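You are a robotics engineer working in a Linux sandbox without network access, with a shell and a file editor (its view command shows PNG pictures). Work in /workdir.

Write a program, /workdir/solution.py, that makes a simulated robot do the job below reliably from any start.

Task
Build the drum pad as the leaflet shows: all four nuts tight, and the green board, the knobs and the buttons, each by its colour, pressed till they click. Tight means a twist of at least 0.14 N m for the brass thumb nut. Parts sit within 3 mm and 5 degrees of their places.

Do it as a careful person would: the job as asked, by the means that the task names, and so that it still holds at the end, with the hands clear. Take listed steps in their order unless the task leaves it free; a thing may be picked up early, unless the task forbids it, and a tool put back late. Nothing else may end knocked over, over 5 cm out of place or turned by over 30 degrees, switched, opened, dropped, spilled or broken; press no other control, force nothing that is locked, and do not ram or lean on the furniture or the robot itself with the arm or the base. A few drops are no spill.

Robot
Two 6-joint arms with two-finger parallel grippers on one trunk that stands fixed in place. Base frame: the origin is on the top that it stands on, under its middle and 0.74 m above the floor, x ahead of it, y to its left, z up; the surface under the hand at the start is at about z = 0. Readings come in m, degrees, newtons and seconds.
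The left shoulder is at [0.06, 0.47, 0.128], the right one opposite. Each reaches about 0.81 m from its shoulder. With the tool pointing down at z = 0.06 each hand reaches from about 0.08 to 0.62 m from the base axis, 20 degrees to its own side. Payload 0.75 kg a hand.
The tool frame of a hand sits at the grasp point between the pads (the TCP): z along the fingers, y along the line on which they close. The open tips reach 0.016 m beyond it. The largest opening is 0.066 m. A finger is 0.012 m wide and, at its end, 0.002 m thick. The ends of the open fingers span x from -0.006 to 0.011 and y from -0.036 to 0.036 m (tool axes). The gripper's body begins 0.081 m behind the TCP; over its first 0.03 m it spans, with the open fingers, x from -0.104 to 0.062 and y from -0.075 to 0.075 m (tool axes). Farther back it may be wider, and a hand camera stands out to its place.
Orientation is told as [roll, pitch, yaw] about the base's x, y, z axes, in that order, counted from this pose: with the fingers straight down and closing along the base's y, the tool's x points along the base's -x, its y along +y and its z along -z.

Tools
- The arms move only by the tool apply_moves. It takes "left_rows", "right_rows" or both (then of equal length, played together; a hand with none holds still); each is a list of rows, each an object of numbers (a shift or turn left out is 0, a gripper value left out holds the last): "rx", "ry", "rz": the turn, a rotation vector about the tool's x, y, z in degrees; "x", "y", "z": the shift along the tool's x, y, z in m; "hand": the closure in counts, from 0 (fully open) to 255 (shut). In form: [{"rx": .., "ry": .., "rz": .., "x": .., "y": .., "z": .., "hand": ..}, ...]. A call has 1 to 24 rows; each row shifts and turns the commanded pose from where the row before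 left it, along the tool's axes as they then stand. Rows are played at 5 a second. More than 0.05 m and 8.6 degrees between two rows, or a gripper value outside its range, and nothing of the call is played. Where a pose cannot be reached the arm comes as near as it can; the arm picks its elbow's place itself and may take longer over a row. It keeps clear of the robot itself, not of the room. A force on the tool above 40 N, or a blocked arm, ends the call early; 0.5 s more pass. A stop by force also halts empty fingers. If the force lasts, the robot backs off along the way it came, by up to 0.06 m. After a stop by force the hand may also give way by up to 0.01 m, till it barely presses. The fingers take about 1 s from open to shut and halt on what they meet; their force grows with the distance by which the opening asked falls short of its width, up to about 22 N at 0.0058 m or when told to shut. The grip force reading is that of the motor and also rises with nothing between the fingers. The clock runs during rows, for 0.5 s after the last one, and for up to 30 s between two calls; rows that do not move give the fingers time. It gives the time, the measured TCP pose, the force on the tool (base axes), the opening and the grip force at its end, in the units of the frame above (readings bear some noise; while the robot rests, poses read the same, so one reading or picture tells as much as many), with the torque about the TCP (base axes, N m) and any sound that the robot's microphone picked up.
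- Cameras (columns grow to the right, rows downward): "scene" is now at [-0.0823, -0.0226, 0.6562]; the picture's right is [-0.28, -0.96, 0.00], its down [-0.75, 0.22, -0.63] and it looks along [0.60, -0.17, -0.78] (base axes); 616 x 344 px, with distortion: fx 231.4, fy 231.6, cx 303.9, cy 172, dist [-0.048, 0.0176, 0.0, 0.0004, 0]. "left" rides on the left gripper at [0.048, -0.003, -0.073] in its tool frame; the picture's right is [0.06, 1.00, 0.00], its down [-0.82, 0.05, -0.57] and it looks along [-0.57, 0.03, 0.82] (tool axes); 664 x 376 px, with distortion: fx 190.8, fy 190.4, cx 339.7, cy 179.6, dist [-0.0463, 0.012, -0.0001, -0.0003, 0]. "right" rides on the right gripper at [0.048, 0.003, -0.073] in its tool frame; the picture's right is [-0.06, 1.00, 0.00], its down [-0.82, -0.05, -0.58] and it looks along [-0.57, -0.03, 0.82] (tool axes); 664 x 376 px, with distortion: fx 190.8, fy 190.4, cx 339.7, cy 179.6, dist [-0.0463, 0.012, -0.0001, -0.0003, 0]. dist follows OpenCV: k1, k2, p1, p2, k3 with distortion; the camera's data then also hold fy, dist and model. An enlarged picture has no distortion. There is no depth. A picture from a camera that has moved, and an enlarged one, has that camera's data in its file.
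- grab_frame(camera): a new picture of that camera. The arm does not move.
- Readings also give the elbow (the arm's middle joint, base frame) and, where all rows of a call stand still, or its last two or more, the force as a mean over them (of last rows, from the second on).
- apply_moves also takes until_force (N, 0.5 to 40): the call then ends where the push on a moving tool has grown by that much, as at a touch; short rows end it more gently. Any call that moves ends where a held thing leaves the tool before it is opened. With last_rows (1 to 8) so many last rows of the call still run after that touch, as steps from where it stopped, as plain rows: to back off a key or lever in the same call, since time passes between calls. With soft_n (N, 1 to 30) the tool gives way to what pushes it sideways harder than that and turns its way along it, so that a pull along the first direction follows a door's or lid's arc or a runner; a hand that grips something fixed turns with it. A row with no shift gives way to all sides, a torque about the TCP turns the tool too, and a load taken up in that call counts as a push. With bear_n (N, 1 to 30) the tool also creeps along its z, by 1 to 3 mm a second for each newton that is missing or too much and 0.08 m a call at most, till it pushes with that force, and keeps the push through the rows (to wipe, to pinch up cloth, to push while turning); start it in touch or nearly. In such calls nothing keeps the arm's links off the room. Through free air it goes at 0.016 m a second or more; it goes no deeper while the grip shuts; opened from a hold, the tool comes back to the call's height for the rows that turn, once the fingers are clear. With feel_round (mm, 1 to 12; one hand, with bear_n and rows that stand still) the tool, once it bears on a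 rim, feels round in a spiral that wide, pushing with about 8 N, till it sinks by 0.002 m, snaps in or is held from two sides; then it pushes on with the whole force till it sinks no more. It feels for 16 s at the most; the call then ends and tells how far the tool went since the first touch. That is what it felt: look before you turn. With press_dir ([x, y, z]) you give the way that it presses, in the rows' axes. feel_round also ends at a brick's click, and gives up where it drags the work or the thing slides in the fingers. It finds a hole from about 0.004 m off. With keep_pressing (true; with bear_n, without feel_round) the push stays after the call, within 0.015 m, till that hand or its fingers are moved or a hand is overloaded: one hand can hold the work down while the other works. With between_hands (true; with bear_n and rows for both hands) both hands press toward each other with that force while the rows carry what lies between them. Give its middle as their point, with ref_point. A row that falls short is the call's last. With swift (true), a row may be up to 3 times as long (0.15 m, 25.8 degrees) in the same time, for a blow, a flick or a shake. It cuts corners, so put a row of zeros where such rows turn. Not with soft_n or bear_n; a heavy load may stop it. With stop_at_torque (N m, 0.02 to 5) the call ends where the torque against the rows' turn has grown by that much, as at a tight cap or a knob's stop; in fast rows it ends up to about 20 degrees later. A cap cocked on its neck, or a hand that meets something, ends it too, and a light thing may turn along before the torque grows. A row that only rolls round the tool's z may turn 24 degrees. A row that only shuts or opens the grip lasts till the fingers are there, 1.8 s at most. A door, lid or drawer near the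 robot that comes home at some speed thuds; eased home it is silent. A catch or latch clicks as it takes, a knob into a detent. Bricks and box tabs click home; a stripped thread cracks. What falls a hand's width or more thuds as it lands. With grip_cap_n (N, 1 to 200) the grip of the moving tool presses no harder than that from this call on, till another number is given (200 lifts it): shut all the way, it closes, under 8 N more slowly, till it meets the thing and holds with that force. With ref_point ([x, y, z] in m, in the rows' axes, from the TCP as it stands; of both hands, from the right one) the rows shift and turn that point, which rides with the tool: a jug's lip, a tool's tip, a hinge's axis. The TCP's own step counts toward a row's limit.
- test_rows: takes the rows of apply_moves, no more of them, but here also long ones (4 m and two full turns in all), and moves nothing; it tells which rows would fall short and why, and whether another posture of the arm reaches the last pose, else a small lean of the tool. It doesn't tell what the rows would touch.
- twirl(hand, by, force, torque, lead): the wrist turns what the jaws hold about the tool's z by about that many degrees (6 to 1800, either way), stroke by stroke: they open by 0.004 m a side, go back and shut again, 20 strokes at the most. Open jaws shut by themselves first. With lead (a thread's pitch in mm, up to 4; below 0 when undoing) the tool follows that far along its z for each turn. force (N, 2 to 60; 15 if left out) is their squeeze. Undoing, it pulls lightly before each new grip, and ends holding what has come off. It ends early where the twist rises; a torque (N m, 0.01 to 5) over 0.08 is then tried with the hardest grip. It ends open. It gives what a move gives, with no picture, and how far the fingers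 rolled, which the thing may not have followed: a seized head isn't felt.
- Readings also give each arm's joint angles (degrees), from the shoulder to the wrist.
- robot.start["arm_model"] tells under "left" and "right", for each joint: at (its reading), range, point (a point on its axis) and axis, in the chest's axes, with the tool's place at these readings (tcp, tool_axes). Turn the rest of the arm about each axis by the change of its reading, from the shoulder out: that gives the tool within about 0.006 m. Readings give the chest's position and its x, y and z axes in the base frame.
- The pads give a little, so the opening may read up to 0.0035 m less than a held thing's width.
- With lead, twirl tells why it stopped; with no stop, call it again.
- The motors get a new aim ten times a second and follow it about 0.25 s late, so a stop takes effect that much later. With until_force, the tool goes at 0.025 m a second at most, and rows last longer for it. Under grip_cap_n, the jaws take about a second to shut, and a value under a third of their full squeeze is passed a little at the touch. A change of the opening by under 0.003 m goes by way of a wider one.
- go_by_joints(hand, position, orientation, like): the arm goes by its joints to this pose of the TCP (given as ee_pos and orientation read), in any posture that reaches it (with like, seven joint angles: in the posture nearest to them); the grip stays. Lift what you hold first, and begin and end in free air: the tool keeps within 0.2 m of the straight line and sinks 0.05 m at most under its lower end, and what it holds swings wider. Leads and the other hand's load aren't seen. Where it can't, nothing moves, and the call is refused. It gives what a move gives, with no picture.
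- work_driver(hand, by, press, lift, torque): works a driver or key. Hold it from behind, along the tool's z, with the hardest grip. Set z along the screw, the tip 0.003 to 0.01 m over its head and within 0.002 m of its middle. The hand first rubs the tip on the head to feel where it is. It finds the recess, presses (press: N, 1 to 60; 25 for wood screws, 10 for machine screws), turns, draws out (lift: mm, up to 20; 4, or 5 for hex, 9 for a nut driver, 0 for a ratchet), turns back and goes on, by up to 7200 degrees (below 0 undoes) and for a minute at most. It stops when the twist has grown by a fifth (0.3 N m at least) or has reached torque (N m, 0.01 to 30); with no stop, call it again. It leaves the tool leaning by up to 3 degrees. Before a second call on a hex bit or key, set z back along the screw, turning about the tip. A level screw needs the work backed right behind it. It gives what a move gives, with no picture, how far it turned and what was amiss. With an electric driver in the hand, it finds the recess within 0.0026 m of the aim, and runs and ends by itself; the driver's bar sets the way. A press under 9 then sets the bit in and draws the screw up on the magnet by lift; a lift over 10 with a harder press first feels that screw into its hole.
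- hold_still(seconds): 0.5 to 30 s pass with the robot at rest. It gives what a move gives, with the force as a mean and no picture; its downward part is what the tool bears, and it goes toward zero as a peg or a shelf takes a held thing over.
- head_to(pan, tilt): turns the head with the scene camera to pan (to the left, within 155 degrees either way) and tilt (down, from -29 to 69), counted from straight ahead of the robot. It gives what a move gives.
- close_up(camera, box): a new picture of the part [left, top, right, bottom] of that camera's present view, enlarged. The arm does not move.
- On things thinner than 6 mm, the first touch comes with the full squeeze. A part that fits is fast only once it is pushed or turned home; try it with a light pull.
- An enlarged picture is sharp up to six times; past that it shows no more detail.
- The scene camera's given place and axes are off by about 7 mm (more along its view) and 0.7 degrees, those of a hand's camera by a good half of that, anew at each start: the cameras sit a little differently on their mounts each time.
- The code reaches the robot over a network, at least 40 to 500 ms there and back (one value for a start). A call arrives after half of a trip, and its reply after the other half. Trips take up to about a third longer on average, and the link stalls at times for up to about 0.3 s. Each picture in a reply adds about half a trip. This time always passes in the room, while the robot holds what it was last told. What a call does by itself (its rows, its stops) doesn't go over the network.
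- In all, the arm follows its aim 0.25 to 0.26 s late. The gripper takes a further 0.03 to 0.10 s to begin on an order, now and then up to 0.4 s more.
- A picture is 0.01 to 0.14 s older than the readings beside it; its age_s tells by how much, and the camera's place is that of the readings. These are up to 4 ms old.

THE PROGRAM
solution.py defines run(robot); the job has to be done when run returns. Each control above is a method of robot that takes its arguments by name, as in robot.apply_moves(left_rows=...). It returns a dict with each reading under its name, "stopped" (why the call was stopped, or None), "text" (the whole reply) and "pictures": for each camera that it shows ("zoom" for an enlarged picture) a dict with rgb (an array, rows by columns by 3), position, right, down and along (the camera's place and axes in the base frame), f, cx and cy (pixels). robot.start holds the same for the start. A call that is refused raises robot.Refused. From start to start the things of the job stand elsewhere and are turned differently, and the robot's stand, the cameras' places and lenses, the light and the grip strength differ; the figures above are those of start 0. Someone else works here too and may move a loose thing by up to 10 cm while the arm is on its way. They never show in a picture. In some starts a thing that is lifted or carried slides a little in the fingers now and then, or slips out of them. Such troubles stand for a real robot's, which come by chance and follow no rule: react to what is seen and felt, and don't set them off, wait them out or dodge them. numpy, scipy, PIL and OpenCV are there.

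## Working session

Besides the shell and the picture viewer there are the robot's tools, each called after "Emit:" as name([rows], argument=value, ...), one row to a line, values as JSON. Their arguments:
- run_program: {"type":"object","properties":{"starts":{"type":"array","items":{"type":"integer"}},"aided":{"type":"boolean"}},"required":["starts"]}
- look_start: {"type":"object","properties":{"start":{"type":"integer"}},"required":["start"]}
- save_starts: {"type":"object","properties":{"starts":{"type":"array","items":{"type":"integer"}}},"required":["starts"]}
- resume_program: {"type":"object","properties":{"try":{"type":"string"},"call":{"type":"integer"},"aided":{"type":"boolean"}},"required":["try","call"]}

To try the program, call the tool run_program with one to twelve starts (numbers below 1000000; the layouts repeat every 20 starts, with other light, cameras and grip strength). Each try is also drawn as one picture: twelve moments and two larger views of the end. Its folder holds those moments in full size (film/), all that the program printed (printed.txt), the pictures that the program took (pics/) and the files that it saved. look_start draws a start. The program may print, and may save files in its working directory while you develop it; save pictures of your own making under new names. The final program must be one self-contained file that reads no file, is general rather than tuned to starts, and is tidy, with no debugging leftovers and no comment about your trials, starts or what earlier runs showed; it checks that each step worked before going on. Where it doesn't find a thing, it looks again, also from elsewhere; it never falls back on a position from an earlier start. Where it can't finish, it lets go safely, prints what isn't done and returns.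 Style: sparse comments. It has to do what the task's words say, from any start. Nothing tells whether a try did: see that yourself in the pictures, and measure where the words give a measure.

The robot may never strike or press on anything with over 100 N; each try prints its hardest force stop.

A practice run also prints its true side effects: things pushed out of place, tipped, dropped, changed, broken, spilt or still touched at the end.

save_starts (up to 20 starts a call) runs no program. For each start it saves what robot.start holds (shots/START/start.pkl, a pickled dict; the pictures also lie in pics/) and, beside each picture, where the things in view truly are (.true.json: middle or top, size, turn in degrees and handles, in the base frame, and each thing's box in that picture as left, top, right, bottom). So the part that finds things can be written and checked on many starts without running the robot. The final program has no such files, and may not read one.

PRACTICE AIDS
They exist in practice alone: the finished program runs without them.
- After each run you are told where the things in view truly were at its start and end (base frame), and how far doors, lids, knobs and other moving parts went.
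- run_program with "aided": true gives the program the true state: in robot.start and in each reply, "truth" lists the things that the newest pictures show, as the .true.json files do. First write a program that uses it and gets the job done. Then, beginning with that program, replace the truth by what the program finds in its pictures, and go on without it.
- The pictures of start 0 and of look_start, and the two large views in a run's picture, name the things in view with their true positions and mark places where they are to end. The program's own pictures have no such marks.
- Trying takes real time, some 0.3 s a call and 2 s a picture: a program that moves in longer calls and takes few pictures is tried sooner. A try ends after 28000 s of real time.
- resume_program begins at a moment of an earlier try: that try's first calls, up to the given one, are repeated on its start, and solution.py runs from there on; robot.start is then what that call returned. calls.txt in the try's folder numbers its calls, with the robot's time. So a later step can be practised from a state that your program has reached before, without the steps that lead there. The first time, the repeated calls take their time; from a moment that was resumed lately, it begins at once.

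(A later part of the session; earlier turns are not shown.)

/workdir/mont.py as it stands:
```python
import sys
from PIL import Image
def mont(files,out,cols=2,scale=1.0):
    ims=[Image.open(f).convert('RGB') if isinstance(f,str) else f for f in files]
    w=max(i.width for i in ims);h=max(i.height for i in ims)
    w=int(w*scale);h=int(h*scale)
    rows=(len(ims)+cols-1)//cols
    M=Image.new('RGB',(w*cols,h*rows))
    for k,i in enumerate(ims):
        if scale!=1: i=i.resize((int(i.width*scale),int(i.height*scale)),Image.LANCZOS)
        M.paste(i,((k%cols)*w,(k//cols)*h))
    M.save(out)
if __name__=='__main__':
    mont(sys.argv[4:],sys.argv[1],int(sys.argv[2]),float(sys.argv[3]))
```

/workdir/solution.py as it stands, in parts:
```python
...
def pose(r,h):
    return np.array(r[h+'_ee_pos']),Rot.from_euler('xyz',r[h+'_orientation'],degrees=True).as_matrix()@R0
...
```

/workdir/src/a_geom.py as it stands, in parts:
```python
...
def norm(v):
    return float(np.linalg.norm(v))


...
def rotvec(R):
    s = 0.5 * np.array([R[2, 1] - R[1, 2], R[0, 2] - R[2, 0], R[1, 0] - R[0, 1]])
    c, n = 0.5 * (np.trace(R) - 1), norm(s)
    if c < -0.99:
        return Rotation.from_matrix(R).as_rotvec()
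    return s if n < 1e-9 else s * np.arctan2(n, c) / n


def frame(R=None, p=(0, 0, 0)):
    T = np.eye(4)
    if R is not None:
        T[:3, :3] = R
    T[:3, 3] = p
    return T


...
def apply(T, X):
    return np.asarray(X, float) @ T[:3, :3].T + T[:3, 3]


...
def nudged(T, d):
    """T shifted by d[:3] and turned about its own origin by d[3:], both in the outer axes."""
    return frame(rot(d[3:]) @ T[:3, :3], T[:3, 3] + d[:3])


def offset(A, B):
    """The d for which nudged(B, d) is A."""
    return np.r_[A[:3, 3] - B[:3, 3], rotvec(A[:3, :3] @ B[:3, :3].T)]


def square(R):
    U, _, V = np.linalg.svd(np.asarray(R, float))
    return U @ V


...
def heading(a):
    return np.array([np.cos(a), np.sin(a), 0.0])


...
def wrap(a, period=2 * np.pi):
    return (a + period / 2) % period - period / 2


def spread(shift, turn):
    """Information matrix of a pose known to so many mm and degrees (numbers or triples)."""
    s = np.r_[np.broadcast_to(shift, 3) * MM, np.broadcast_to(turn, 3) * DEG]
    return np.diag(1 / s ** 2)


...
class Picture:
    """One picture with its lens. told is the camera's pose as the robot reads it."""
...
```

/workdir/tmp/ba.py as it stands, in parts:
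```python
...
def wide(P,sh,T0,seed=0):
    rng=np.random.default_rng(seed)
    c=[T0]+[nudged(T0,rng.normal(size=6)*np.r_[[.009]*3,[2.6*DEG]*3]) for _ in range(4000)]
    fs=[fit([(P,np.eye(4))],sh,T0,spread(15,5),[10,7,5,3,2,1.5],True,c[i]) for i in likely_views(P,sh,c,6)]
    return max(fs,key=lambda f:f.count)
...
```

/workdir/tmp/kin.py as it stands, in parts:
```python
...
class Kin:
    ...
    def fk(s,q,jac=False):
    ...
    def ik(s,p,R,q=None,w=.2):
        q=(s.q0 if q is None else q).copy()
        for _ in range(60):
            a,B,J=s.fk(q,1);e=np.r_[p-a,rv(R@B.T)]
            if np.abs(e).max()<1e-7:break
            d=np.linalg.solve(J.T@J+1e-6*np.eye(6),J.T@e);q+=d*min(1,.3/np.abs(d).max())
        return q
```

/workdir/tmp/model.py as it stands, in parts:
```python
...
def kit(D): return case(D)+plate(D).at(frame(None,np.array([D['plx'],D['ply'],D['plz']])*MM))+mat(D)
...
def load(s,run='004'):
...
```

```bash
cd /workdir; cat > tmp/an.py <<'EOF'
from model import *
from ba import wide
import kin
D=json.load(open('D.json'))
data=[]
for s in(1,6,17,18):
    Ps=load(s);st=Ps[0].start
    for h in('right','left'):
        K=kin.Kin(st,h);mount=inv(frame(K.R,st[h+'_ee_pos']))@Picture(st['pictures'][h]).told
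        rows=[]
        for P in Ps:
            if P.cam!=h:continue
            g=wide(P,kit(D),P.T);g=fit([(P,np.eye(4))],kit(D),g.pose,spread(30,10),[2,1.5,1.5,1.5],True)
            read=P.told@inv(mount);true=inv(P.K)@g.pose@inv(mount)
            q=K.ik(read[:3,3],read[:3,:3],np.radians(P.last[3][h+'_joint angles'])[kin.IDX]);qt=K.ik(true[:3,3],true[:3,:3],q);qc=K.ik(*P.last[2],q)
            rows.append(dict(q=q,qt=qt,qc=qc,read=read,true=true,share=g.share,info=g.info,cam=inv(P.K)@g.pose))
        data.append((s,h,K,mount,rows))
pickle.dump(data,open('arm.pkl','wb'))
EOF
cd tmp; python an.py; cat > an2.py <<'EOF'
from model import *
import kin
np.set_printoptions(precision=1,suppress=True,linewidth=220,formatter={'float':lambda x:f'{x:5.1f}'})
for s,h,K,mount,rows in pickle.load(open('arm.pkl','rb')):
    print(s,h,mount[:3,3]*1e3)
    if s in(6,17): rows=rows[2:4]
    for r in rows: print(f"{r['share']:.2f}",np.round(r['q']/DEG).astype(int),(r['true']-r['read'])[:3,3]*1e3,'true-read',(r['qt']-r['q'])/DEG,'read-cmd',(r['q']-r['qc'])/DEG)
EOF
python an2.py
```

```text
1 right [ 48.1   1.9 -73.4]
0.85 [ 43  -5 112   0  74  43] [  4.4  -2.3   4.3] true-read [  0.2   0.5  -1.3  -1.7   1.5   2.8] read-cmd [ -0.3   0.3   0.7  -0.1   0.1  -0.5]
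0.88 [ 62  53  17   0 112  62] [  2.4  -2.0   5.0] true-read [  0.2   9.7 -20.4  -1.7  11.3   2.9] read-cmd [ -1.0   0.3   0.0  -0.2   1.1  -1.3]
0.86 [61 52 33  0 98 61] [  2.8  -0.1   5.8] true-read [  0.3   2.2  -5.3  -1.7   3.7   3.1] read-cmd [ -0.9 -15.3  34.4  -0.1 -16.7  -0.9]
0.94 [61 51 32  0 98 16] [  2.7  -0.1   5.7] true-read [  0.2   2.6  -6.0  -1.4   4.1   3.1] read-cmd [ -0.8 -16.1  34.4   0.1 -16.4  -0.7]
0.89 [ 61  51  33   0  98 -29] [  2.0  -0.3   5.5] true-read [  0.3   2.4  -5.6  -1.3   3.9   3.1] read-cmd [ -0.8 -16.5  34.4  -0.2 -16.6  -0.8]
0.93 [61 51 32  0 98 15] [  2.7   0.0   5.8] true-read [  0.2   2.8  -6.4  -1.4   4.3   3.1] read-cmd [ -0.9 -16.4  34.4  -0.1 -16.5  -1.4]
0.94 [ 63  60  17   0 105  18] [  1.3  -1.8   5.3] true-read [  0.2   4.9 -10.8  -1.3   6.5   3.2] read-cmd [ -5.5  -1.3   0.0  -0.1   2.8  -6.0]
0.91 [46 37 60  0 85  1] [  2.2  -0.0   4.7] true-read [  0.4   0.9  -2.4  -1.5   2.3   3.1] read-cmd [ -7.5  -8.9  17.8  -0.0  -6.7  -7.3]
0.90 [ 65  11 105   0  66  19] [  4.0  -0.6   5.5] true-read [  0.1   0.1  -1.3  -1.3   1.7   2.5] read-cmd [ -8.0  -9.6  14.0  -0.1  -2.8  -8.3]
0.82 [ 65 -11 127   0  66  20] [  4.2  -1.6   5.0] true-read [  0.0   0.0  -1.0  -1.4   1.6   2.6] read-cmd [-10.8 -11.2  11.1  -0.1   1.0 -10.9]
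0.80 [ 62   2 117 -14  34  26] [  0.7  -0.2   3.9] true-read [  0.2  -0.2  -0.7  -0.6   1.2   1.9] read-cmd [ -9.2 -10.3  12.8   6.6  -3.7 -13.5]
0.91 [ 55  56  20   3 120  10] [  0.5  -0.7   1.0] true-read [  0.4  11.8 -23.4  -1.3  13.4   3.8] read-cmd [ -4.8  -3.0   0.0  -3.0  -5.0  -5.6]
0.76 [ 37   6 115   1  51 -53] [  0.8  -1.7   3.1] true-read [  0.3   0.2  -1.1  -1.3   2.0   2.6] read-cmd [-11.6 -10.8  21.7   1.4 -19.8 -12.0]
0.79 [ 29  15  92   3  64 -61] [  0.5  -0.7   3.1] true-read [  0.5   0.5  -1.5  -1.6   2.1   3.0] read-cmd [-10.9 -13.9  25.4   2.7 -20.3 -11.5]
0.85 [ 41  24  79  16  88 -53] [  2.5  -2.0   3.5] true-read [  0.3   0.8  -2.2  -1.6   2.4   3.3] read-cmd [ -8.5 -22.3  40.0  -3.6 -23.1 -17.0]
0.80 [ 58   6 109 -33  47 -12] [  1.1   0.9   6.1] true-read [  0.3  -0.0  -1.1  -0.4   1.6   1.7] read-cmd [ -6.8 -16.1  29.9  -8.3 -22.0   6.5]
1 left [ 47.0  -3.2 -73.4]
0.88 [ 34  -1 111   0  71  33] [  2.1  -6.1   1.6] true-read [  3.6  -1.2   1.2  -5.3  -3.1   1.0] read-cmd [ -0.2   0.0   1.1   0.3   0.1  -0.3]
0.87 [ 34   2 115   0  63 -11] [  0.5  -6.6   1.7] true-read [  3.4  -1.2   1.3  -4.9  -3.0   0.7] read-cmd [ -0.2   0.5   0.1  -0.0   0.3   0.3]
0.95 [49 15 89  0 78  3] [ -1.2 -10.3  -0.1] true-read [  3.3  -0.6   1.1  -5.1  -3.4   0.6] read-cmd [ -0.3   0.3   1.2  -0.0   0.1  -0.5]
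0.93 [56 32 66  0 84 11] [ -3.8 -12.3  -1.7] true-read [  3.1  -0.4   1.2  -5.2  -3.6   0.4] read-cmd [ -0.3   0.2   1.3  -0.0   0.0  -0.5]
0.83 [56 32 66  0 83 56] [ -2.5 -12.5  -1.6] true-read [  3.1  -0.2   0.8  -5.5  -3.4   0.4] read-cmd [ -0.2   0.6   0.8   0.1  -0.1  -0.3]
0.90 [49 16 88  0 78 49] [ -0.5 -10.9  -0.3] true-read [  3.5  -0.4   0.9  -5.5  -3.3   0.9] read-cmd [  0.2   1.4   0.2  -0.0   0.1   0.4]
0.86 [ 67   6 114   0  61  23] [ -3.2 -12.4  -1.3] true-read [  3.9   0.2   0.2  -5.4  -3.2   1.2] read-cmd [ -0.4   1.4   0.3   0.0  -0.1  -0.1]
6 right [ 48.6   2.7 -73.5]
0.81 [61 49 37  0 96 61] [  3.9   6.9  10.8] true-read [  1.9   5.1 -11.7  -5.4   6.7   2.5] read-cmd [ -1.0 -15.7  34.4   0.0 -16.7  -0.8]
0.94 [61 49 38  0 96 16] [  0.9  -0.4   1.8] true-read [  1.8   2.7  -5.2  -5.5   4.2   2.6] read-cmd [ -1.0 -15.4  34.4   0.0 -16.3  -0.8]
6 left [ 47.5  -3.9 -73.4]
0.92 [48 15 88  0 78  3] [ -2.4   2.7   3.2] true-read [ -0.4  -0.6   0.2   0.9   0.8   2.8] read-cmd [ -0.5   0.7   0.4   0.0   0.1  -0.5]
0.90 [56 33 65  0 83 11] [ -2.7   2.6   3.4] true-read [ -0.3  -0.7   0.5   0.9   0.6   3.1] read-cmd [ -0.1   1.2   0.1  -0.0  -0.1  -0.2]
17 right [ 48.1   2.1 -73.3]
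0.80 [54 51 33  0 97 54] [  7.5  -6.5   3.9] true-read [ -1.5   4.6  -9.5   1.5   7.1  -0.4] read-cmd [ -0.4  -6.9  18.0  -0.0  -9.2  -0.4]
0.87 [55 51 34  0 98 10] [  3.8  -9.8  -3.3] true-read [ -1.4   3.7  -6.3   1.5   6.3  -0.3] read-cmd [ -0.4  -7.7  19.1  -0.2  -9.1  -0.2]
17 left [ 46.9  -3.0 -73.3]
0.94 [48 29 66  0 86  3] [ -1.8  -9.1  -2.5] true-read [  0.3  -0.1   0.7   1.5  -2.4   1.0] read-cmd [ -0.2   0.4   1.0   0.1  -0.1  -0.5]
0.88 [ 55  57  19   0 105   9] [ -1.7  -9.5  -1.9] true-read [  0.2   0.2   0.1   1.4  -2.0   1.1] read-cmd [ -0.2  -1.3   4.0   0.1  -2.1  -0.4]
18 right [ 47.6   3.5 -73.3]
0.86 [ 36 -11 119   0  73  36] [  1.6 -11.5   0.1] true-read [ -3.3   1.4  -1.3   1.7   3.6  -5.2] read-cmd [ -0.5   0.6   1.0   0.0  -0.7  -0.7]
0.92 [ 61  43  35   0 103  61] [  6.2 -17.5   1.5] true-read [ -2.0   0.4  -0.9   1.3   4.2  -4.0] read-cmd [ -0.2   1.0   0.7   0.1  -0.2  -0.5]
0.88 [59 44 44  0 92 59] [  6.0 -16.8   1.4] true-read [ -2.0   0.6  -1.2   1.4   4.3  -3.8] read-cmd [  0.2   1.3  -0.7   0.0   0.2   0.1]
0.94 [59 44 45  0 92 14] [  7.2 -14.6   1.1] true-read [ -2.0   1.1  -2.1   1.6   4.4  -3.9] read-cmd [  0.1   1.5   0.1  -0.1   0.0   0.3]
0.89 [ 59  44  45   0  92 -31] [  6.5 -12.2   1.0] true-read [ -2.0   1.5  -2.8   2.0   4.6  -3.8] read-cmd [  0.1   1.6  -0.2   0.1   0.1   0.2]
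0.94 [59 44 45  0 93 14] [  7.2 -14.5   1.1] true-read [ -2.0   1.1  -2.1   1.6   4.4  -3.9] read-cmd [  0.1   1.5   0.0  -0.1   0.3  -0.5]
0.85 [ 66  61  16   0 105  21] [  7.9 -18.4  -1.5] true-read [ -2.0  -0.7   1.8   1.6   2.8  -4.0] read-cmd [ -0.8  -1.6   5.0   0.0  -1.9  -1.1]
0.89 [49 36 64  0 82  4] [  5.0 -12.6   1.2] true-read [ -2.0   1.4  -2.6   1.6   4.7  -3.6] read-cmd [ -1.5   0.7   1.6  -0.0  -0.1  -1.1]
0.82 [ 69  13 104   0  65  23] [  7.8 -15.4   0.8] true-read [ -2.7   0.1  -0.1   1.4   3.5  -4.3] read-cmd [ -2.0   0.8   0.6   0.0   0.2  -2.3]
0.80 [ 71  -8 126   0  64  26] [  6.4 -15.7   0.1] true-read [ -3.4  -0.1   0.2   1.3   3.3  -4.9] read-cmd [ -2.6   0.3   0.6   0.0   0.1  -2.6]
0.83 [ 67   4 117 -19  34  34] [ 13.0 -17.1  -5.1] true-read [ -3.0   0.2  -0.3   2.8   2.9  -5.3] read-cmd [ -1.1  -0.8   1.8   1.6   0.2  -2.8]
0.96 [ 58  58  17   4 120  14] [  3.9 -21.2  -6.9] true-read [ -1.9   0.9   0.9   1.1   4.2  -4.0] read-cmd [  0.4  -1.3   0.0  -1.7  -7.5  -0.5]
0.73 [ 42   6 116   0  50 -48] [  4.1  -9.7  -1.6] true-read [ -2.8   1.4  -1.8   2.8   3.8  -5.1] read-cmd [ -1.7  -4.3  14.1   0.2 -18.2  -1.7]
0.78 [ 33  14  95   2  63 -58] [  2.7  -7.1  -0.8] true-read [ -2.1   1.8  -2.7   2.6   4.4  -4.2] read-cmd [ -2.9  -8.4  17.6   2.2 -17.3  -3.5]
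0.86 [ 44  23  82  17  85 -50] [  4.0  -8.4   5.3] true-read [ -2.0   1.5  -2.5   1.8   4.9  -3.6] read-cmd [ -1.4 -11.7  22.9  -1.1 -18.7  -7.3]
0.82 [ 62   8 109 -34  49  -7] [ 12.3 -16.8  -2.5] true-read [ -2.9   0.6  -1.2   2.6   2.8  -4.9] read-cmd [  0.3  -6.2  16.4  -9.3 -14.9  12.1]
18 left [ 48.4  -2.5 -73.0]
0.88 [ 40   4 105   0  73  40] [  5.2  -4.0  -2.8] true-read [ -0.0   0.9  -0.6  -0.0  -1.0  -5.4] read-cmd [ -0.2  -0.2   1.0  -0.1   0.7  -0.2]
0.84 [ 40   7 108   0  65  -4] [  2.5  -7.0  -2.4] true-read [  0.7   0.9  -0.7  -0.2  -0.9  -4.5] read-cmd [ -0.1   0.1   0.1  -0.1   0.3   0.3]
0.94 [53 22 78  0 81  8] [  2.2  -7.4  -2.7] true-read [  0.4   1.1  -1.2  -0.1  -0.6  -4.9] read-cmd [  0.1  -0.3   1.9  -0.1  -0.2  -0.2]
0.92 [59 43 47  0 92 14] [  1.8  -8.0  -2.9] true-read [  0.3   1.8  -2.8  -0.2   0.3  -5.0] read-cmd [  0.2  -0.3   2.5  -0.1  -0.8  -0.2]
0.85 [59 43 46  0 92 59] [  4.9  -5.0  -2.9] true-read [ -0.2   1.5  -2.2  -0.0   0.1  -5.5] read-cmd [  0.1   0.6   0.8  -0.0  -0.1  -0.5]
0.90 [53 24 77  0 81 53] [  5.0  -4.8  -2.8] true-read [ -0.1   1.0  -1.1  -0.1  -0.5  -5.4] read-cmd [  0.1   1.9   0.1  -0.0  -0.1   0.1]
0.85 [ 71  14 104   0  64  26] [  1.4  -7.0  -3.5] true-read [  0.3   1.1  -0.9  -0.3  -0.8  -5.1] read-cmd [ -0.1   1.8   0.3  -0.1  -0.2   0.4]
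```

```bash
cd /workdir/tmp; cat > an3.py <<'EOF'
from model import *
import kin
from scipy.optimize import least_squares
np.set_printoptions(precision=1,suppress=True,linewidth=220,formatter={'float':lambda x:f'{x:5.2f}'})
U=np.r_[[MM]*3,[DEG]*3]
def grav(K,q):
    p,R,J=K.fk(q,1)
    a2=q[1]+11.3*DEG;a3=q[1]+q[2];t=np.sin(a3+q[4])
    return np.array([0,np.sin(a2)*.55+np.sin(a3)*.45+.15*t,np.sin(a3)+.3*t,0,t,0])
for s,h,K,mount,rows in pickle.load(open('arm.pkl','rb')):
    if h=='left':continue
    for i,r in enumerate(rows): r['dir']=np.tanh((r['q']-rows[i-1]['q'])/DEG) if i else np.zeros(6)
    for name,use in(('off+mount',range(12)),('+base',range(18)),('+grav',list(range(12))+[19,20,22]),('+base+grav',list(range(18))+[19,20,22]),('+gain',list(range(12))+list(range(30,36))+[19,20,22]),('all+back',list(range(18))+[19,20,22,24,29])):
        use=list(use)
        def res(x,full=False):
            p=np.zeros(36);p[use]=x;E=[]
            for r in rows:
                a,R=K.fk(r['q']+(p[:6]+p[18:24]*grav(K,r['q'])+p[24:30]*r['dir']+p[30:]*(r['q']-rows[3]['q']))*DEG)
                T=nudged(np.eye(4),p[12:18]*U)@frame(R,a)@nudged(mount,p[6:12]*U);E.append(offset(r['cam'],T)/U)
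            E=np.array(E)
            if full:return p,E
            return np.r_[(E*[1,1,1,3,3,3]).ravel()*2,p/np.r_[[5]*6,[3]*3,[.3]*3,[5]*3,[1]*3,[2]*6,[1]*6,[2]*6]]
        o=least_squares(res,np.zeros(len(use)),loss='soft_l1');o=least_squares(res,o.x,loss='cauchy',f_scale=2);p,E=res(o.x,1)
        print(s,name,'mad',np.median(abs(E),0)*1.48,'\n     ',o.x)
EOF
python an3.py
```

```text
1 off+mount mad [ 0.61  1.26  1.46  0.13  0.09  0.15] 
      [ 0.40  0.28 -0.48 -1.81  0.88  3.17 -1.78 -0.35 -4.77 -0.42  0.06  0.01]
1 +base mad [ 0.27  0.36  0.39  0.05  0.07  0.06] 
      [ 0.44 -0.44 -0.10 -2.08  1.01  3.44 -0.17  0.11 -3.83 -0.26 -0.10  0.01  0.37  1.48 -0.21 -0.09  0.55  0.21]
1 +grav mad [ 0.56  1.13  0.71  0.14  0.14  0.12] 
      [ 0.40  1.01  0.12 -1.79  0.76  3.17 -1.58 -0.44 -5.98 -0.37  0.02  0.01 -0.74 -0.60 -0.53]
1 +base+grav mad [ 0.35  0.36  0.37  0.07  0.07  0.05] 
      [ 0.46 -0.61  0.85 -2.12  1.11  3.43 -0.13  0.14 -4.11 -0.25 -0.11  0.01  0.29  1.69 -0.85 -0.07  0.61  0.19  0.16 -1.07  0.23]
1 +gain mad [ 0.67  0.72  0.61  0.17  0.11  0.05] 
      [ 0.33  1.24 -0.24 -1.85  1.42  3.15 -0.97  0.15 -5.80 -0.45  0.01  0.01 -0.27  0.50  0.72  0.07  1.29  0.04 -0.41 -1.31  1.14]
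1 all+back mad [ 0.35  0.37  0.37  0.07  0.07  0.06] 
      [ 0.46 -0.60  0.84 -2.12  1.11  3.43 -0.14  0.14 -4.11 -0.25 -0.10  0.01  0.29  1.67 -0.85 -0.07  0.61  0.19  0.16 -1.07  0.22 -0.00 -0.01]
6 off+mount mad [ 0.85  1.23  1.54  0.18  0.21  0.18] 
      [ 1.45  0.85 -1.11 -5.39  1.56  2.38  0.70  2.72 -2.64  0.18  0.27 -0.01]
6 +base mad [ 0.54  0.44  0.48  0.14  0.13  0.16] 
      [ 1.13  0.12 -0.41 -5.37  1.53  2.51  3.28  3.83 -2.69  0.24  0.09 -0.01  0.76  3.03 -1.51 -0.21  0.17  0.44]
6 +grav mad [ 0.98  1.03  0.68  0.21  0.20  0.15] 
      [ 1.47  1.51 -0.49 -5.38  1.46  2.41  1.00  2.47 -3.82  0.20  0.24 -0.01 -0.69 -0.68 -0.16]
6 +base+grav mad [ 0.48  0.37  0.46  0.15  0.17  0.17] 
      [ 1.16 -0.01  0.53 -5.42  1.62  2.51  3.34  3.84 -2.91  0.25  0.08 -0.01  0.68  3.08 -2.09 -0.21  0.24  0.41  0.13 -1.10  0.26]
6 +gain mad [ 0.84  0.80  0.67  0.16  0.19  0.12] 
      [ 1.26  5.18 -4.04 -5.45  2.89  2.24  3.00  4.28 -3.56  0.13  0.22 -0.01 -0.74  2.41  1.54  0.36  2.47 -0.07 -3.34  0.52  2.63]
6 all+back mad [ 0.47  0.38  0.45  0.13  0.16  0.16] 
      [ 1.16 -0.02  0.52 -5.41  1.62  2.51  3.33  3.84 -2.92  0.26  0.09 -0.01  0.69  3.04 -2.17 -0.22  0.24  0.41  0.13 -1.09  0.25 -0.00 -0.03]
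17 off+mount mad [ 0.70  3.19  5.96  0.36  0.23  0.10] 
      [-1.51  1.66 -1.71  1.55  3.58 -0.50 -1.58 -0.23  2.69 -0.08  0.08 -0.00]
17 +base mad [ 0.45  0.53  0.35  0.08  0.06  0.07] 
      [-1.69  0.24 -0.10  1.62  3.61  0.52 -0.28  2.15  3.65  0.03  0.18 -0.01  3.61 -2.28  0.62  0.28 -0.16  1.18]
17 +grav mad [ 0.73  3.24  0.97  0.46  0.29  0.07] 
      [-1.54  3.10 -2.38  1.57  3.45 -0.52 -1.76  0.10  1.13 -0.23  0.16 -0.00 -2.19  0.79 -0.94]
17 +base+grav mad [ 0.46  0.54  0.38  0.08  0.08  0.07] 
      [-1.70  0.18 -0.05  1.62  3.64  0.52 -0.28  2.18  3.50  0.04  0.18 -0.01  3.62 -2.21  0.36  0.29 -0.17  1.19  0.06 -0.05 -0.09]
17 +gain mad [ 0.74  2.48  1.72  0.30  0.23  0.10] 
      [-1.59  2.00 -3.56  1.42  5.06 -0.54 -2.05  1.70  2.24 -0.20  0.00 -0.02  0.10  0.30  1.26 -0.69  2.34 -0.03  0.00  0.04  1.55]
17 all+back mad [ 0.43  0.53  0.38  0.08  0.08  0.06] 
      [-1.70  0.18 -0.05  1.63  3.64  0.52 -0.28  2.17  3.49  0.04  0.18 -0.01  3.62 -2.22  0.33  0.29 -0.17  1.19  0.06 -0.06 -0.09 -0.00 -0.01]
18 off+mount mad [ 2.42  1.87  0.74  0.26  0.19  0.06] 
      [-1.75 -0.08 -0.24  1.83  4.14 -3.59 -3.45 -4.75  2.11  0.04 -0.43  0.01]
18 +base mad [ 0.34  0.45  0.35  0.14  0.06  0.05] 
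      [-1.62  0.48 -0.16  1.92  3.91 -2.29 -1.20 -2.07  1.21  0.12 -0.30  0.01  3.94 -4.83  3.34  0.50 -0.30  1.16]
18 +grav mad [ 0.51  1.25  0.64  0.29  0.24  0.06] 
      [-1.82  2.39 -2.80  1.80  4.65 -3.62 -1.22 -2.55  0.53  0.04 -0.47  0.01 -1.52  0.82 -2.23]
18 +base+grav mad [ 0.37  0.44  0.41  0.13  0.08  0.05] 
      [-1.62  0.25  0.65  1.90  4.04 -2.29 -1.16 -2.02  0.81  0.13 -0.29  0.01  3.92 -4.57  2.45  0.54 -0.28  1.16  0.26 -0.92 -0.01]
18 +gain mad [ 2.55  0.39  0.44  0.24  0.14  0.09] 
      [-1.80  2.71 -2.32  1.79  5.15 -3.57 -1.07 -2.75  0.44  0.00 -0.49  0.01 -0.58  2.36  1.90 -0.53  2.46 -0.09 -1.53 -0.19  1.46]
18 all+back mad [ 0.38  0.44  0.41  0.13  0.08  0.05] 
      [-1.62  0.25  0.65  1.90  4.04 -2.29 -1.15 -2.02  0.81  0.13 -0.29  0.01  3.92 -4.57  2.42  0.53 -0.28  1.16  0.26 -0.93 -0.01 -0.00 -0.01]
```

```bash
cd /workdir; python - <<'EOF'
import pickle
L=pickle.load(open('runs/004_start1/log.pkl','rb'))
g=[e for e in L if e[0]=='go']
print([l for l in g[1][3]['text'].split('\n') if not l.startswith(('left_','right_','chest','head'))],[k for k in g[1][3] if not k.startswith(('left_','right_'))])
EOF
cat > src/c_kin.py <<'EOF'


# ---------------------------------------------------------------- an arm's kinematics

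def turn_z(a):
    c, s = np.cos(a), np.sin(a)
    return np.array([[c, -s, 0], [s, c, 0], [0, 0, 1]])


def turn_y(a):
    c, s = np.cos(a), np.sin(a)
    return np.array([[c, 0, s], [0, 1, 0], [-s, 0, c]])


class Linkage:
    """Angles are waist, shoulder from upright, elbow from straight, forearm roll, wrist pitch, tool roll."""

    LOW = np.array([-170, -80, 9, -100, -95, -168]) * DEG
    HIGH = np.array([170, 78, 155, 100, 123, 168]) * DEG

    def __init__(self, start, side):
        model = start["arm_model"][side]
        chest = frame(np.array(start["chest axes"]).T, start["chest position"])
        points = apply(chest, model["point"])
        self.shoulder, elbow, wrist = points[1], points[3], points[5]
        self.upper, self.fore = norm(elbow - self.shoulder), norm(wrist - elbow)
        self.first_pose = chest @ frame(square(np.array(model["tool_axes"]).T), model["tcp"])
        self.hand = -apply(inv(self.first_pose), wrist)

    def chain(self, q):
        R1 = turn_z(q[0])
        elbow = self.shoulder + self.upper * (R1 @ turn_y(q[1]))[:, 2]
        R3 = R1 @ turn_y(q[1] + q[2])
        wrist = elbow + self.fore * R3[:, 2]
        R4 = R3 @ turn_z(q[3])
        R = R4 @ turn_y(q[4]) @ turn_z(q[5])
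        axes = np.array([EZ, R1[:, 1], R1[:, 1], R3[:, 2], R4[:, 1], R[:, 2]])
        return frame(R, wrist + R @ self.hand), axes, np.array([self.shoulder, self.shoulder, elbow, wrist, wrist, wrist])

    def pose(self, q):
        return self.chain(q)[0]

    def jacobian(self, q, point=(0, 0, 0)):
        T, axes, origins = self.chain(q)
        return np.vstack([np.cross(axes, apply(T, point) - origins).T, axes.T])

    def angles(self, T):
        """The elbow-up angles for a tool pose; out of reach the elbow's is zero."""
        w = apply(T, -self.hand) - self.shoulder
        a, b = self.upper, self.fore
        q3 = np.arccos(np.clip((w @ w - a * a - b * b) / (2 * a * b), -1, 1))
        q2 = np.arctan2(np.hypot(w[0], w[1]), w[2]) - np.arctan2(b * np.sin(q3), a + b * np.cos(q3))
        q1 = np.arctan2(w[1], w[0])
        M = (turn_z(q1) @ turn_y(q2 + q3)).T @ T[:3, :3]
        q4 = wrap(np.arctan2(M[1, 2], M[0, 2]), np.pi)
        M = turn_z(q4).T @ M
        return np.array([q1, q2, q3, q4, np.arctan2(M[0, 2], M[2, 2]), np.arctan2(M[1, 0], M[1, 1])])
EOF
cat > solution.py <<'EOF'
import sys,time;sys.path.insert(0,'/workdir')
from dev import *
def run(robot):
    log=[('start',robot.start)];H=('left','right')
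    K={h:Linkage(robot.start,h) for h in H};cmd={};qc={}
    def eul(T):return Rotation.from_matrix(T[:3,:3]@DOWN).as_euler('xyz',degrees=True).tolist()
    def gj(h,q):
        T=K[h].pose(q);r=robot.go_by_joints(hand=h,position=T[:3,3].tolist(),orientation=eul(T));cmd[h]=T;qc[h]=q;log.append(('gj',dict(qc),r))
    def go(qs,n=1,tag='go',hand=None,rest=2):
        rows={}
        for h,q in qs.items():
            R=[]
            for i in range(1,n+1):
                T=K[h].pose(qc[h]+(q-qc[h])*i/n);S=inv(cmd[h])@T;cmd[h]=T
                R.append(dict(zip(('x','y','z','rx','ry','rz'),np.r_[S[:3,3],rotvec(S[:3,:3])/DEG].tolist())))
                if hand is not None:R[-1]['hand']=hand
            qc[h]=q;rows[h+'_rows']=R+[{'x':0}]*rest
        r=robot.apply_moves(**rows);r.pop('truth',0);log.append((tag,dict(qc),r))
        if r['stopped']:print(r['stopped'])
        return r
    def pic(c,box=None):
        r=robot.grab_frame(camera=c) if box is None else robot.close_up(camera=c,box=box)
        log.append(('pic',c,box,r))
    def at(h,az,r,z,lean=0):
        az*=DEG*(1 if h=='right' else -1)
        p=K[h].shoulder+heading(az)*r;p[2]=z
        return K[h].angles(frame(turn_z(az)@turn_y(np.pi-lean*DEG),p))
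    for h in H:gj(h,at(h,55,.3,.2))
    go({h:at(h,80,.27,.1) for h in H},8)
    for hand in(0,130,255):
        go({h:qc[h] for h in H},hand=hand,rest=0)
        for h in H: pic(h);pic(h,[230,110,450,235])
    for k,(r,z,lean) in enumerate([(.3,.1,0),(.55,.11,0),(.6,.11,25)]):
        q0={h:at(h,20,r,z,lean) for h in H}
        go(q0,12)
        for d in [-2,-1.6,-1.2,-.9,-.6,-.3,0,.1,.2,.3,2,1.6,1.2,.9,.6,.3,0,-.1,-.2,-.3]:
            go({h:q0[h]+d*DEG for h in H},tag=f'fr{k}')
    h='right';go({h:at(h,75,.27,.1)},14);q0=at(h,75,.27,.016);go({h:at(h,75,.27,.04)},4);go({h:q0},5)
    J=K[h].jacobian(q0,(0,0,.016));KP=np.array([43,265,227,78,37,10.4])
    for F in [(0,0,-5),(0,0,-10),(0,0,-15),(0,0,-20),(0,0,-25),(0,0,-30),(0,0,-35),(0,3,-35),(0,6,-35),(0,0,-35),(0,-3,-35),(0,-6,-35),(0,0,-35),(3,0,-35),(6,0,-35),(0,0,-35),(-3,0,-35),(-6,0,-35),(0,0,-35),(0,0,-20),(0,0,-10),(0,0,0)]:
        r=go({h:q0+J[:3].T@F/KP},tag='press')
        if r['stopped']:break
    go({h:at(h,75,.27,.08)},4)
    pickle.dump(log,open('log.pkl','wb'))
EOF
```

```text
['t: 14.2', 'right hand out of reach, approached as far as the arm can: row 7 (row 7: the arm is stretched; short by 0.028 m and 0.0 degrees)', "right joints allow a turn about the tool's z of: [110.0, -230.0]"] ['stopped', 'text', 't', 'right hand out of reach, approached as far as the arm can', "right joints allow a turn about the tool's z of", 'chest position', 'chest axes', 'head pan, tilt', 'truth', 'pictures']
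```

Emit:
run_program(starts=[20,21,19])

```text
start 20: the program ran to its end; ended at 106 s after 91 calls; force stops 1, the hardest at 43 N; side effects: none; picture: runs/005_start20/film.png
truly, at the start (base frame, m): block battery middle [0.54, -0.119, 0.017], turned 85.0 degrees; small loudspeaker middle [0.43, -0.215, 0.017], turned 41.0 degrees; top plate middle [0.39, 0.182, 0.029], turned -90.0 degrees; encoder board middle [0.525, -0.28, 0.038], turned -90.0 degrees; brass thumb nut middle [0.226, 0.07, 0.016], turned -115.0 degrees; brass thumb nut middle [0.213, -0.046, 0.01], turned 124.0 degrees; brass thumb nut middle [0.206, -0.098, 0.007], turned 29.0 degrees; brass thumb nut middle [0.26, -0.151, 0.016], turned -90.0 degrees; yellow arcade button middle [0.28, -0.264, 0.023], turned 2.0 degrees; green arcade button middle [0.329, -0.236, 0.023], turned 130.0 degrees; yellow arcade button middle [0.335, -0.385, 0.023], turned -18.0 degrees; red arcade button middle [0.329, -0.283, 0.023], turned -90.0 degrees; blue arcade button middle [0.261, -0.34, 0.023], turned -135.0 degrees; red arcade button middle [0.143, -0.109, 0.014], turned 98.0 degrees; encoder knob middle [0.375, -0.189, 0.018], turned 14.0 degrees; encoder knob middle [0.392, -0.318, 0.018], turned -20.0 degrees
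truly, at the end (base frame, m): block battery middle [0.54, -0.119, 0.017], turned 85.0 degrees; small loudspeaker middle [0.43, -0.215, 0.017], turned 41.0 degrees; top plate middle [0.39, 0.182, 0.029], turned -90.0 degrees; encoder board middle [0.525, -0.28, 0.038], turned -90.0 degrees; brass thumb nut middle [0.226, 0.07, 0.016], turned -115.0 degrees; brass thumb nut middle [0.213, -0.046, 0.01], turned 124.0 degrees; brass thumb nut middle [0.206, -0.098, 0.007], turned 29.0 degrees; brass thumb nut middle [0.26, -0.151, 0.016], turned -90.0 degrees; yellow arcade button middle [0.28, -0.264, 0.023], turned 2.0 degrees; green arcade button middle [0.329, -0.236, 0.023], turned 130.0 degrees; yellow arcade button middle [0.335, -0.385, 0.023], turned -18.0 degrees; red arcade button middle [0.329, -0.283, 0.023], turned -90.0 degrees; blue arcade button middle [0.261, -0.34, 0.023], turned -135.0 degrees; red arcade button middle [0.143, -0.109, 0.014], turned 98.0 degrees; encoder knob middle [0.375, -0.189, 0.018], turned 14.0 degrees; encoder knob middle [0.392, -0.318, 0.018], turned -20.0 degrees
stopped in row 3 (right hand): the force on the tool passed its limit at 43 N (the readings are from after the stop); the commanded pose is now the measured one

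start 21: the program ran to its end; ended at 127 s after 94 calls; force stops 1, the hardest at 46 N; side effects: none; picture: runs/005_start21/film.png
truly, at the start (base frame, m): block battery middle [0.34, -0.256, 0.017], turned 164.0 degrees; small loudspeaker middle [0.48, -0.089, 0.017], turned 20.0 degrees; top plate middle [0.34, 0.282, 0.029], turned -90.0 degrees; encoder board middle [0.511, -0.22, 0.034], turned -31.0 degrees; brass thumb nut middle [0.221, 0.118, 0.016], turned -63.0 degrees; brass thumb nut middle [0.124, 0.045, 0.007], turned -102.0 degrees; brass thumb nut middle [0.212, 0.022, 0.016], turned -90.0 degrees; brass thumb nut middle [0.143, -0.03, 0.007], turned -25.0 degrees; yellow arcade button middle [0.21, -0.15, 0.023], turned 57.0 degrees; green arcade button middle [0.3, -0.134, 0.023], turned -99.0 degrees; yellow arcade button middle [0.279, -0.251, 0.023], turned -90.0 degrees; red arcade button middle [0.279, -0.183, 0.023], turned -90.0 degrees; blue arcade button middle [0.233, -0.272, 0.023], turned 162.0 degrees; red arcade button middle [0.089, -0.128, 0.014], turned -156.0 degrees; encoder knob middle [0.371, -0.098, 0.018], turned -122.0 degrees; encoder knob middle [0.326, -0.199, 0.018], turned 101.0 degrees
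truly, at the end (base frame, m): block battery middle [0.34, -0.256, 0.017], turned 164.0 degrees; small loudspeaker middle [0.48, -0.089, 0.017], turned 20.0 degrees; top plate middle [0.34, 0.282, 0.029], turned -90.0 degrees; encoder board middle [0.511, -0.22, 0.034], turned -31.0 degrees; brass thumb nut middle [0.221, 0.118, 0.016], turned -63.0 degrees; brass thumb nut middle [0.124, 0.045, 0.007], turned -102.0 degrees; brass thumb nut middle [0.212, 0.022, 0.016], turned -90.0 degrees; brass thumb nut middle [0.143, -0.03, 0.007], turned -25.0 degrees; yellow arcade button middle [0.21, -0.15, 0.023], turned 57.0 degrees; green arcade button middle [0.3, -0.134, 0.023], turned -99.0 degrees; yellow arcade button middle [0.279, -0.251, 0.023], turned -90.0 degrees; red arcade button middle [0.279, -0.183, 0.023], turned -90.0 degrees; blue arcade button middle [0.233, -0.272, 0.023], turned 162.0 degrees; red arcade button middle [0.089, -0.128, 0.014], turned -156.0 degrees; encoder knob middle [0.371, -0.098, 0.018], turned -122.0 degrees; encoder knob middle [0.326, -0.199, 0.018], turned 101.0 degrees
stopped in row 2 (right hand): the force on the tool passed its limit at 46 N (the readings are from after the stop); the commanded pose is now the measured one

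start 19: the program ran to its end; ended at 137 s after 92 calls; force stops 1, the hardest at 45 N; side effects: none; picture: runs/005_start19/film.png
truly, at the start (base frame, m): block battery middle [0.525, -0.338, 0.017], turned 137.0 degrees; small loudspeaker middle [0.63, -0.272, 0.008], turned -46.0 degrees; top plate middle [0.39, 0.232, 0.029], turned -90.0 degrees; encoder board middle [0.525, -0.23, 0.038], turned -90.0 degrees; brass thumb nut middle [0.202, 0.133, 0.007], turned 85.0 degrees; brass thumb nut middle [0.212, 0.02, 0.01], turned -94.0 degrees; brass thumb nut middle [0.149, -0.001, 0.007], turned -53.0 degrees; brass thumb nut middle [0.208, -0.029, 0.007], turned -179.0 degrees; yellow arcade button middle [0.147, -0.234, 0.014], turned -88.0 degrees; green arcade button middle [0.352, -0.163, 0.023], turned 95.0 degrees; yellow arcade button middle [0.281, -0.318, 0.023], turned -59.0 degrees; red arcade button middle [0.329, -0.233, 0.023], turned -90.0 degrees; blue arcade button middle [0.248, -0.4, 0.014], turned 128.0 degrees; red arcade button middle [0.23, -0.199, 0.023], turned 175.0 degrees; encoder knob middle [0.411, -0.198, 0.018], turned -57.0 degrees; encoder knob middle [0.417, -0.272, 0.018], turned 88.0 degrees
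truly, at the end (base frame, m): block battery middle [0.525, -0.338, 0.017], turned 137.0 degrees; small loudspeaker middle [0.63, -0.272, 0.008], turned -46.0 degrees; top plate middle [0.39, 0.232, 0.029], turned -90.0 degrees; encoder board middle [0.525, -0.23, 0.038], turned -90.0 degrees; brass thumb nut middle [0.202, 0.133, 0.007], turned 85.0 degrees; brass thumb nut middle [0.212, 0.02, 0.01], turned -94.0 degrees; brass thumb nut middle [0.149, -0.001, 0.007], turned -53.0 degrees; brass thumb nut middle [0.208, -0.029, 0.007], turned -179.0 degrees; yellow arcade button middle [0.147, -0.234, 0.014], turned -88.0 degrees; green arcade button middle [0.352, -0.163, 0.023], turned 95.0 degrees; yellow arcade button middle [0.281, -0.318, 0.023], turned -59.0 degrees; red arcade button middle [0.329, -0.233, 0.023], turned -90.0 degrees; blue arcade button middle [0.248, -0.4, 0.014], turned 128.0 degrees; red arcade button middle [0.23, -0.199, 0.023], turned 175.0 degrees; encoder knob middle [0.411, -0.198, 0.018], turned -57.0 degrees; encoder knob middle [0.417, -0.272, 0.018], turned 88.0 degrees
stopped in row 3 (right hand): the force on the tool passed its limit at 45 N (the readings are from after the stop); the commanded pose is now the measured one
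```

```bash
cd /workdir; cat > tmp/an4.py <<'EOF'
import sys;sys.path.insert(0,'/workdir')
from dev import *
np.set_printoptions(linewidth=220,formatter={'float':lambda x:f'{x:5.2f}'})
def rd(r,h):return frame(Rotation.from_euler('xyz',r[h+'_orientation'],degrees=True).as_matrix()@DOWN,r[h+'_ee_pos'])
for s in(20,21,19):
    L=pickle.load(open(f'/workdir/runs/005_start{s}/log.pkl','rb'))
    for h in('right','left'):
        K=Linkage(L[0][1],h)
        for k in range(3):
            E=[e for e in L if e[0]==f'fr{k}'];c=np.array([(e[1][h]-K.angles(rd(e[2],h)))/DEG for e in E])
            if s==20 and h=='right' and k==1:print(c.T)
            print(s,h,k,'+',c[6:11].mean(0),'-',c[16:].mean(0))
    h='right';K=Linkage(L[0][1],h)
    if s==20:
      for e in L:
        if e[0]=='press':print(np.array(e[2]['right_ee_pos'])*1e3,(e[1][h]-K.angles(rd(e[2],h)))/DEG,e[2]['right_force'],e[2]['right_ft_torque'])
EOF
python tmp/an4.py
```

```text
20 right 0 + [ 0.16 -0.15 -0.26  0.10  0.17 -0.10] - [-0.20 -1.12 -0.89 -0.15 -0.04 -0.05]
[[-0.06  0.19  0.26  0.27  0.32  0.35  0.27  0.14  0.22  0.22 -0.19 -0.53 -0.35 -0.47 -0.44 -0.36 -0.39 -0.34 -0.12 -0.20]
 [-1.70 -1.43 -0.97 -0.73 -0.51 -0.46 -0.40 -0.52 -0.77 -0.69 -0.42 -0.86 -1.20 -1.54 -1.81 -2.09 -2.33 -2.29 -1.91 -1.91]
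 [-1.74 -0.90 -0.85 -0.52 -0.77 -0.52 -0.80 -0.93 -0.56 -0.45 -0.25 -0.61 -0.28 -0.51 -0.52 -0.17 -0.22 -0.49 -0.62 -0.85]
 [ 0.10  0.32  0.14  0.17 -0.01 -0.00 -0.10  0.10  0.09  0.19  0.30  0.01 -0.25 -0.20 -0.05  0.06 -0.00 -0.10 -0.10 -0.20]
 [ 0.60  0.48  0.85  0.36  0.39  0.48  0.50  0.45 -0.17  0.25  0.52 -0.09 -0.28  0.07  0.03 -0.43 -0.06 -0.22  0.33 -0.04]
 [-0.22 -0.04  0.04 -0.03  0.22  0.15  0.07 -0.06  0.02  0.02  0.04 -0.20 -0.41 -0.31 -0.16 -0.37 -0.09 -0.04 -0.12 -0.20]]
20 right 1 + [ 0.13 -0.56 -0.60  0.12  0.31  0.02] - [-0.26 -2.11 -0.55 -0.10  0.00 -0.11]
20 right 2 + [ 0.38 -0.53 -0.33 -0.03  0.12  0.24] - [-0.31 -2.05 -0.97 -0.17 -0.23 -0.03]
20 left 0 + [ 0.40 -0.31  0.05  0.09  0.04  0.32] - [-0.15 -1.10 -0.77 -0.12 -0.16 -0.13]
20 left 1 + [ 0.18 -0.77 -0.36  0.12  0.12  0.16] - [-0.23 -2.15 -0.93 -0.26  0.02 -0.28]
20 left 2 + [ 0.27 -0.34 -0.53  0.07  0.07  0.30] - [-0.20 -2.15 -0.68 -0.17 -0.30 -0.12]
[130.30 -210.40 16.90] [ 0.08  0.49  0.26  0.14 -0.39 -0.22] [1.1, -2.3, 21.3] [-0.26, 0.1, 0.05]
[130.20 -210.40 16.80] [-0.09  0.77  0.51  0.42 -0.37 -0.59] [-1.0, -3.1, 23.0] [-0.04, 0.05, 0.07]
[130.20 -210.40 16.80] [-0.09  1.06  0.78  0.42 -0.37 -0.59] [-0.6, -4.6, 26.9] [-0.01, -0.09, 0.04]
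[130.10 -210.40 16.80] [-0.04  1.36  1.04  0.28 -0.37 -0.43] [-0.3, -1.5, 30.4] [-0.1, -0.04, 0.03]
[130.00 -210.40 16.80] [-0.06  1.66  1.30  0.28 -0.36 -0.45] [-1.0, 0.1, 35.2] [-0.16, 0.01, -0.01]
[132.40 -210.90 17.20] [ 0.46  2.04  1.56  0.28 -0.35 -0.43] [0.2, -0.1, -0.7] [-0.07, -0.06, -0.03]
21 right 0 + [ 0.26 -0.25 -0.25  0.13  0.13 -0.02] - [-0.17 -1.07 -0.87 -0.06 -0.03 -0.01]
21 right 1 + [ 0.22 -0.66 -0.39  0.10  0.06  0.34] - [-0.28 -2.25 -0.52 -0.06 -0.08 -0.28]
21 right 2 + [ 0.30 -0.42 -0.40  0.18  0.14  0.17] - [-0.18 -2.12 -0.93 -0.09 -0.24 -0.12]
21 left 0 + [ 0.35 -0.18 -0.09  0.05 -0.01  0.35] - [-0.34 -1.22 -0.75 -0.01 -0.08 -0.30]
21 left 1 + [ 0.42 -0.22 -0.47  0.07  0.50  0.26] - [-0.20 -2.17 -0.54 -0.00 -0.20 -0.14]
21 left 2 + [ 0.25 -0.62 -0.44  0.09 -0.02  0.25] - [-0.33 -2.10 -0.84 -0.05 -0.19 -0.42]
19 right 0 + [ 0.13 -0.36  0.03  0.12  0.06  0.26] - [-0.22 -1.12 -0.79 -0.01 -0.17 -0.23]
19 right 1 + [ 0.09 -0.45 -0.68  0.14  0.34  0.14] - [-0.25 -2.21 -0.71 -0.05 -0.09 -0.15]
19 right 2 + [ 0.24 -0.41 -0.39  0.15  0.08  0.42] - [-0.14 -2.08 -0.75 -0.20 -0.17 -0.09]
19 left 0 + [ 0.20 -0.37 -0.01  0.15  0.09  0.24] - [-0.37 -1.19 -0.80  0.02 -0.03 -0.17]
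19 left 1 + [ 0.18 -0.37 -0.82  0.30  0.39  0.15] - [-0.31 -2.03 -0.53 -0.11 -0.16 -0.31]
19 left 2 + [ 0.26 -0.48 -0.51  0.20  0.07  0.14] - [-0.27 -2.01 -0.82 -0.25 -0.05 -0.14]
```

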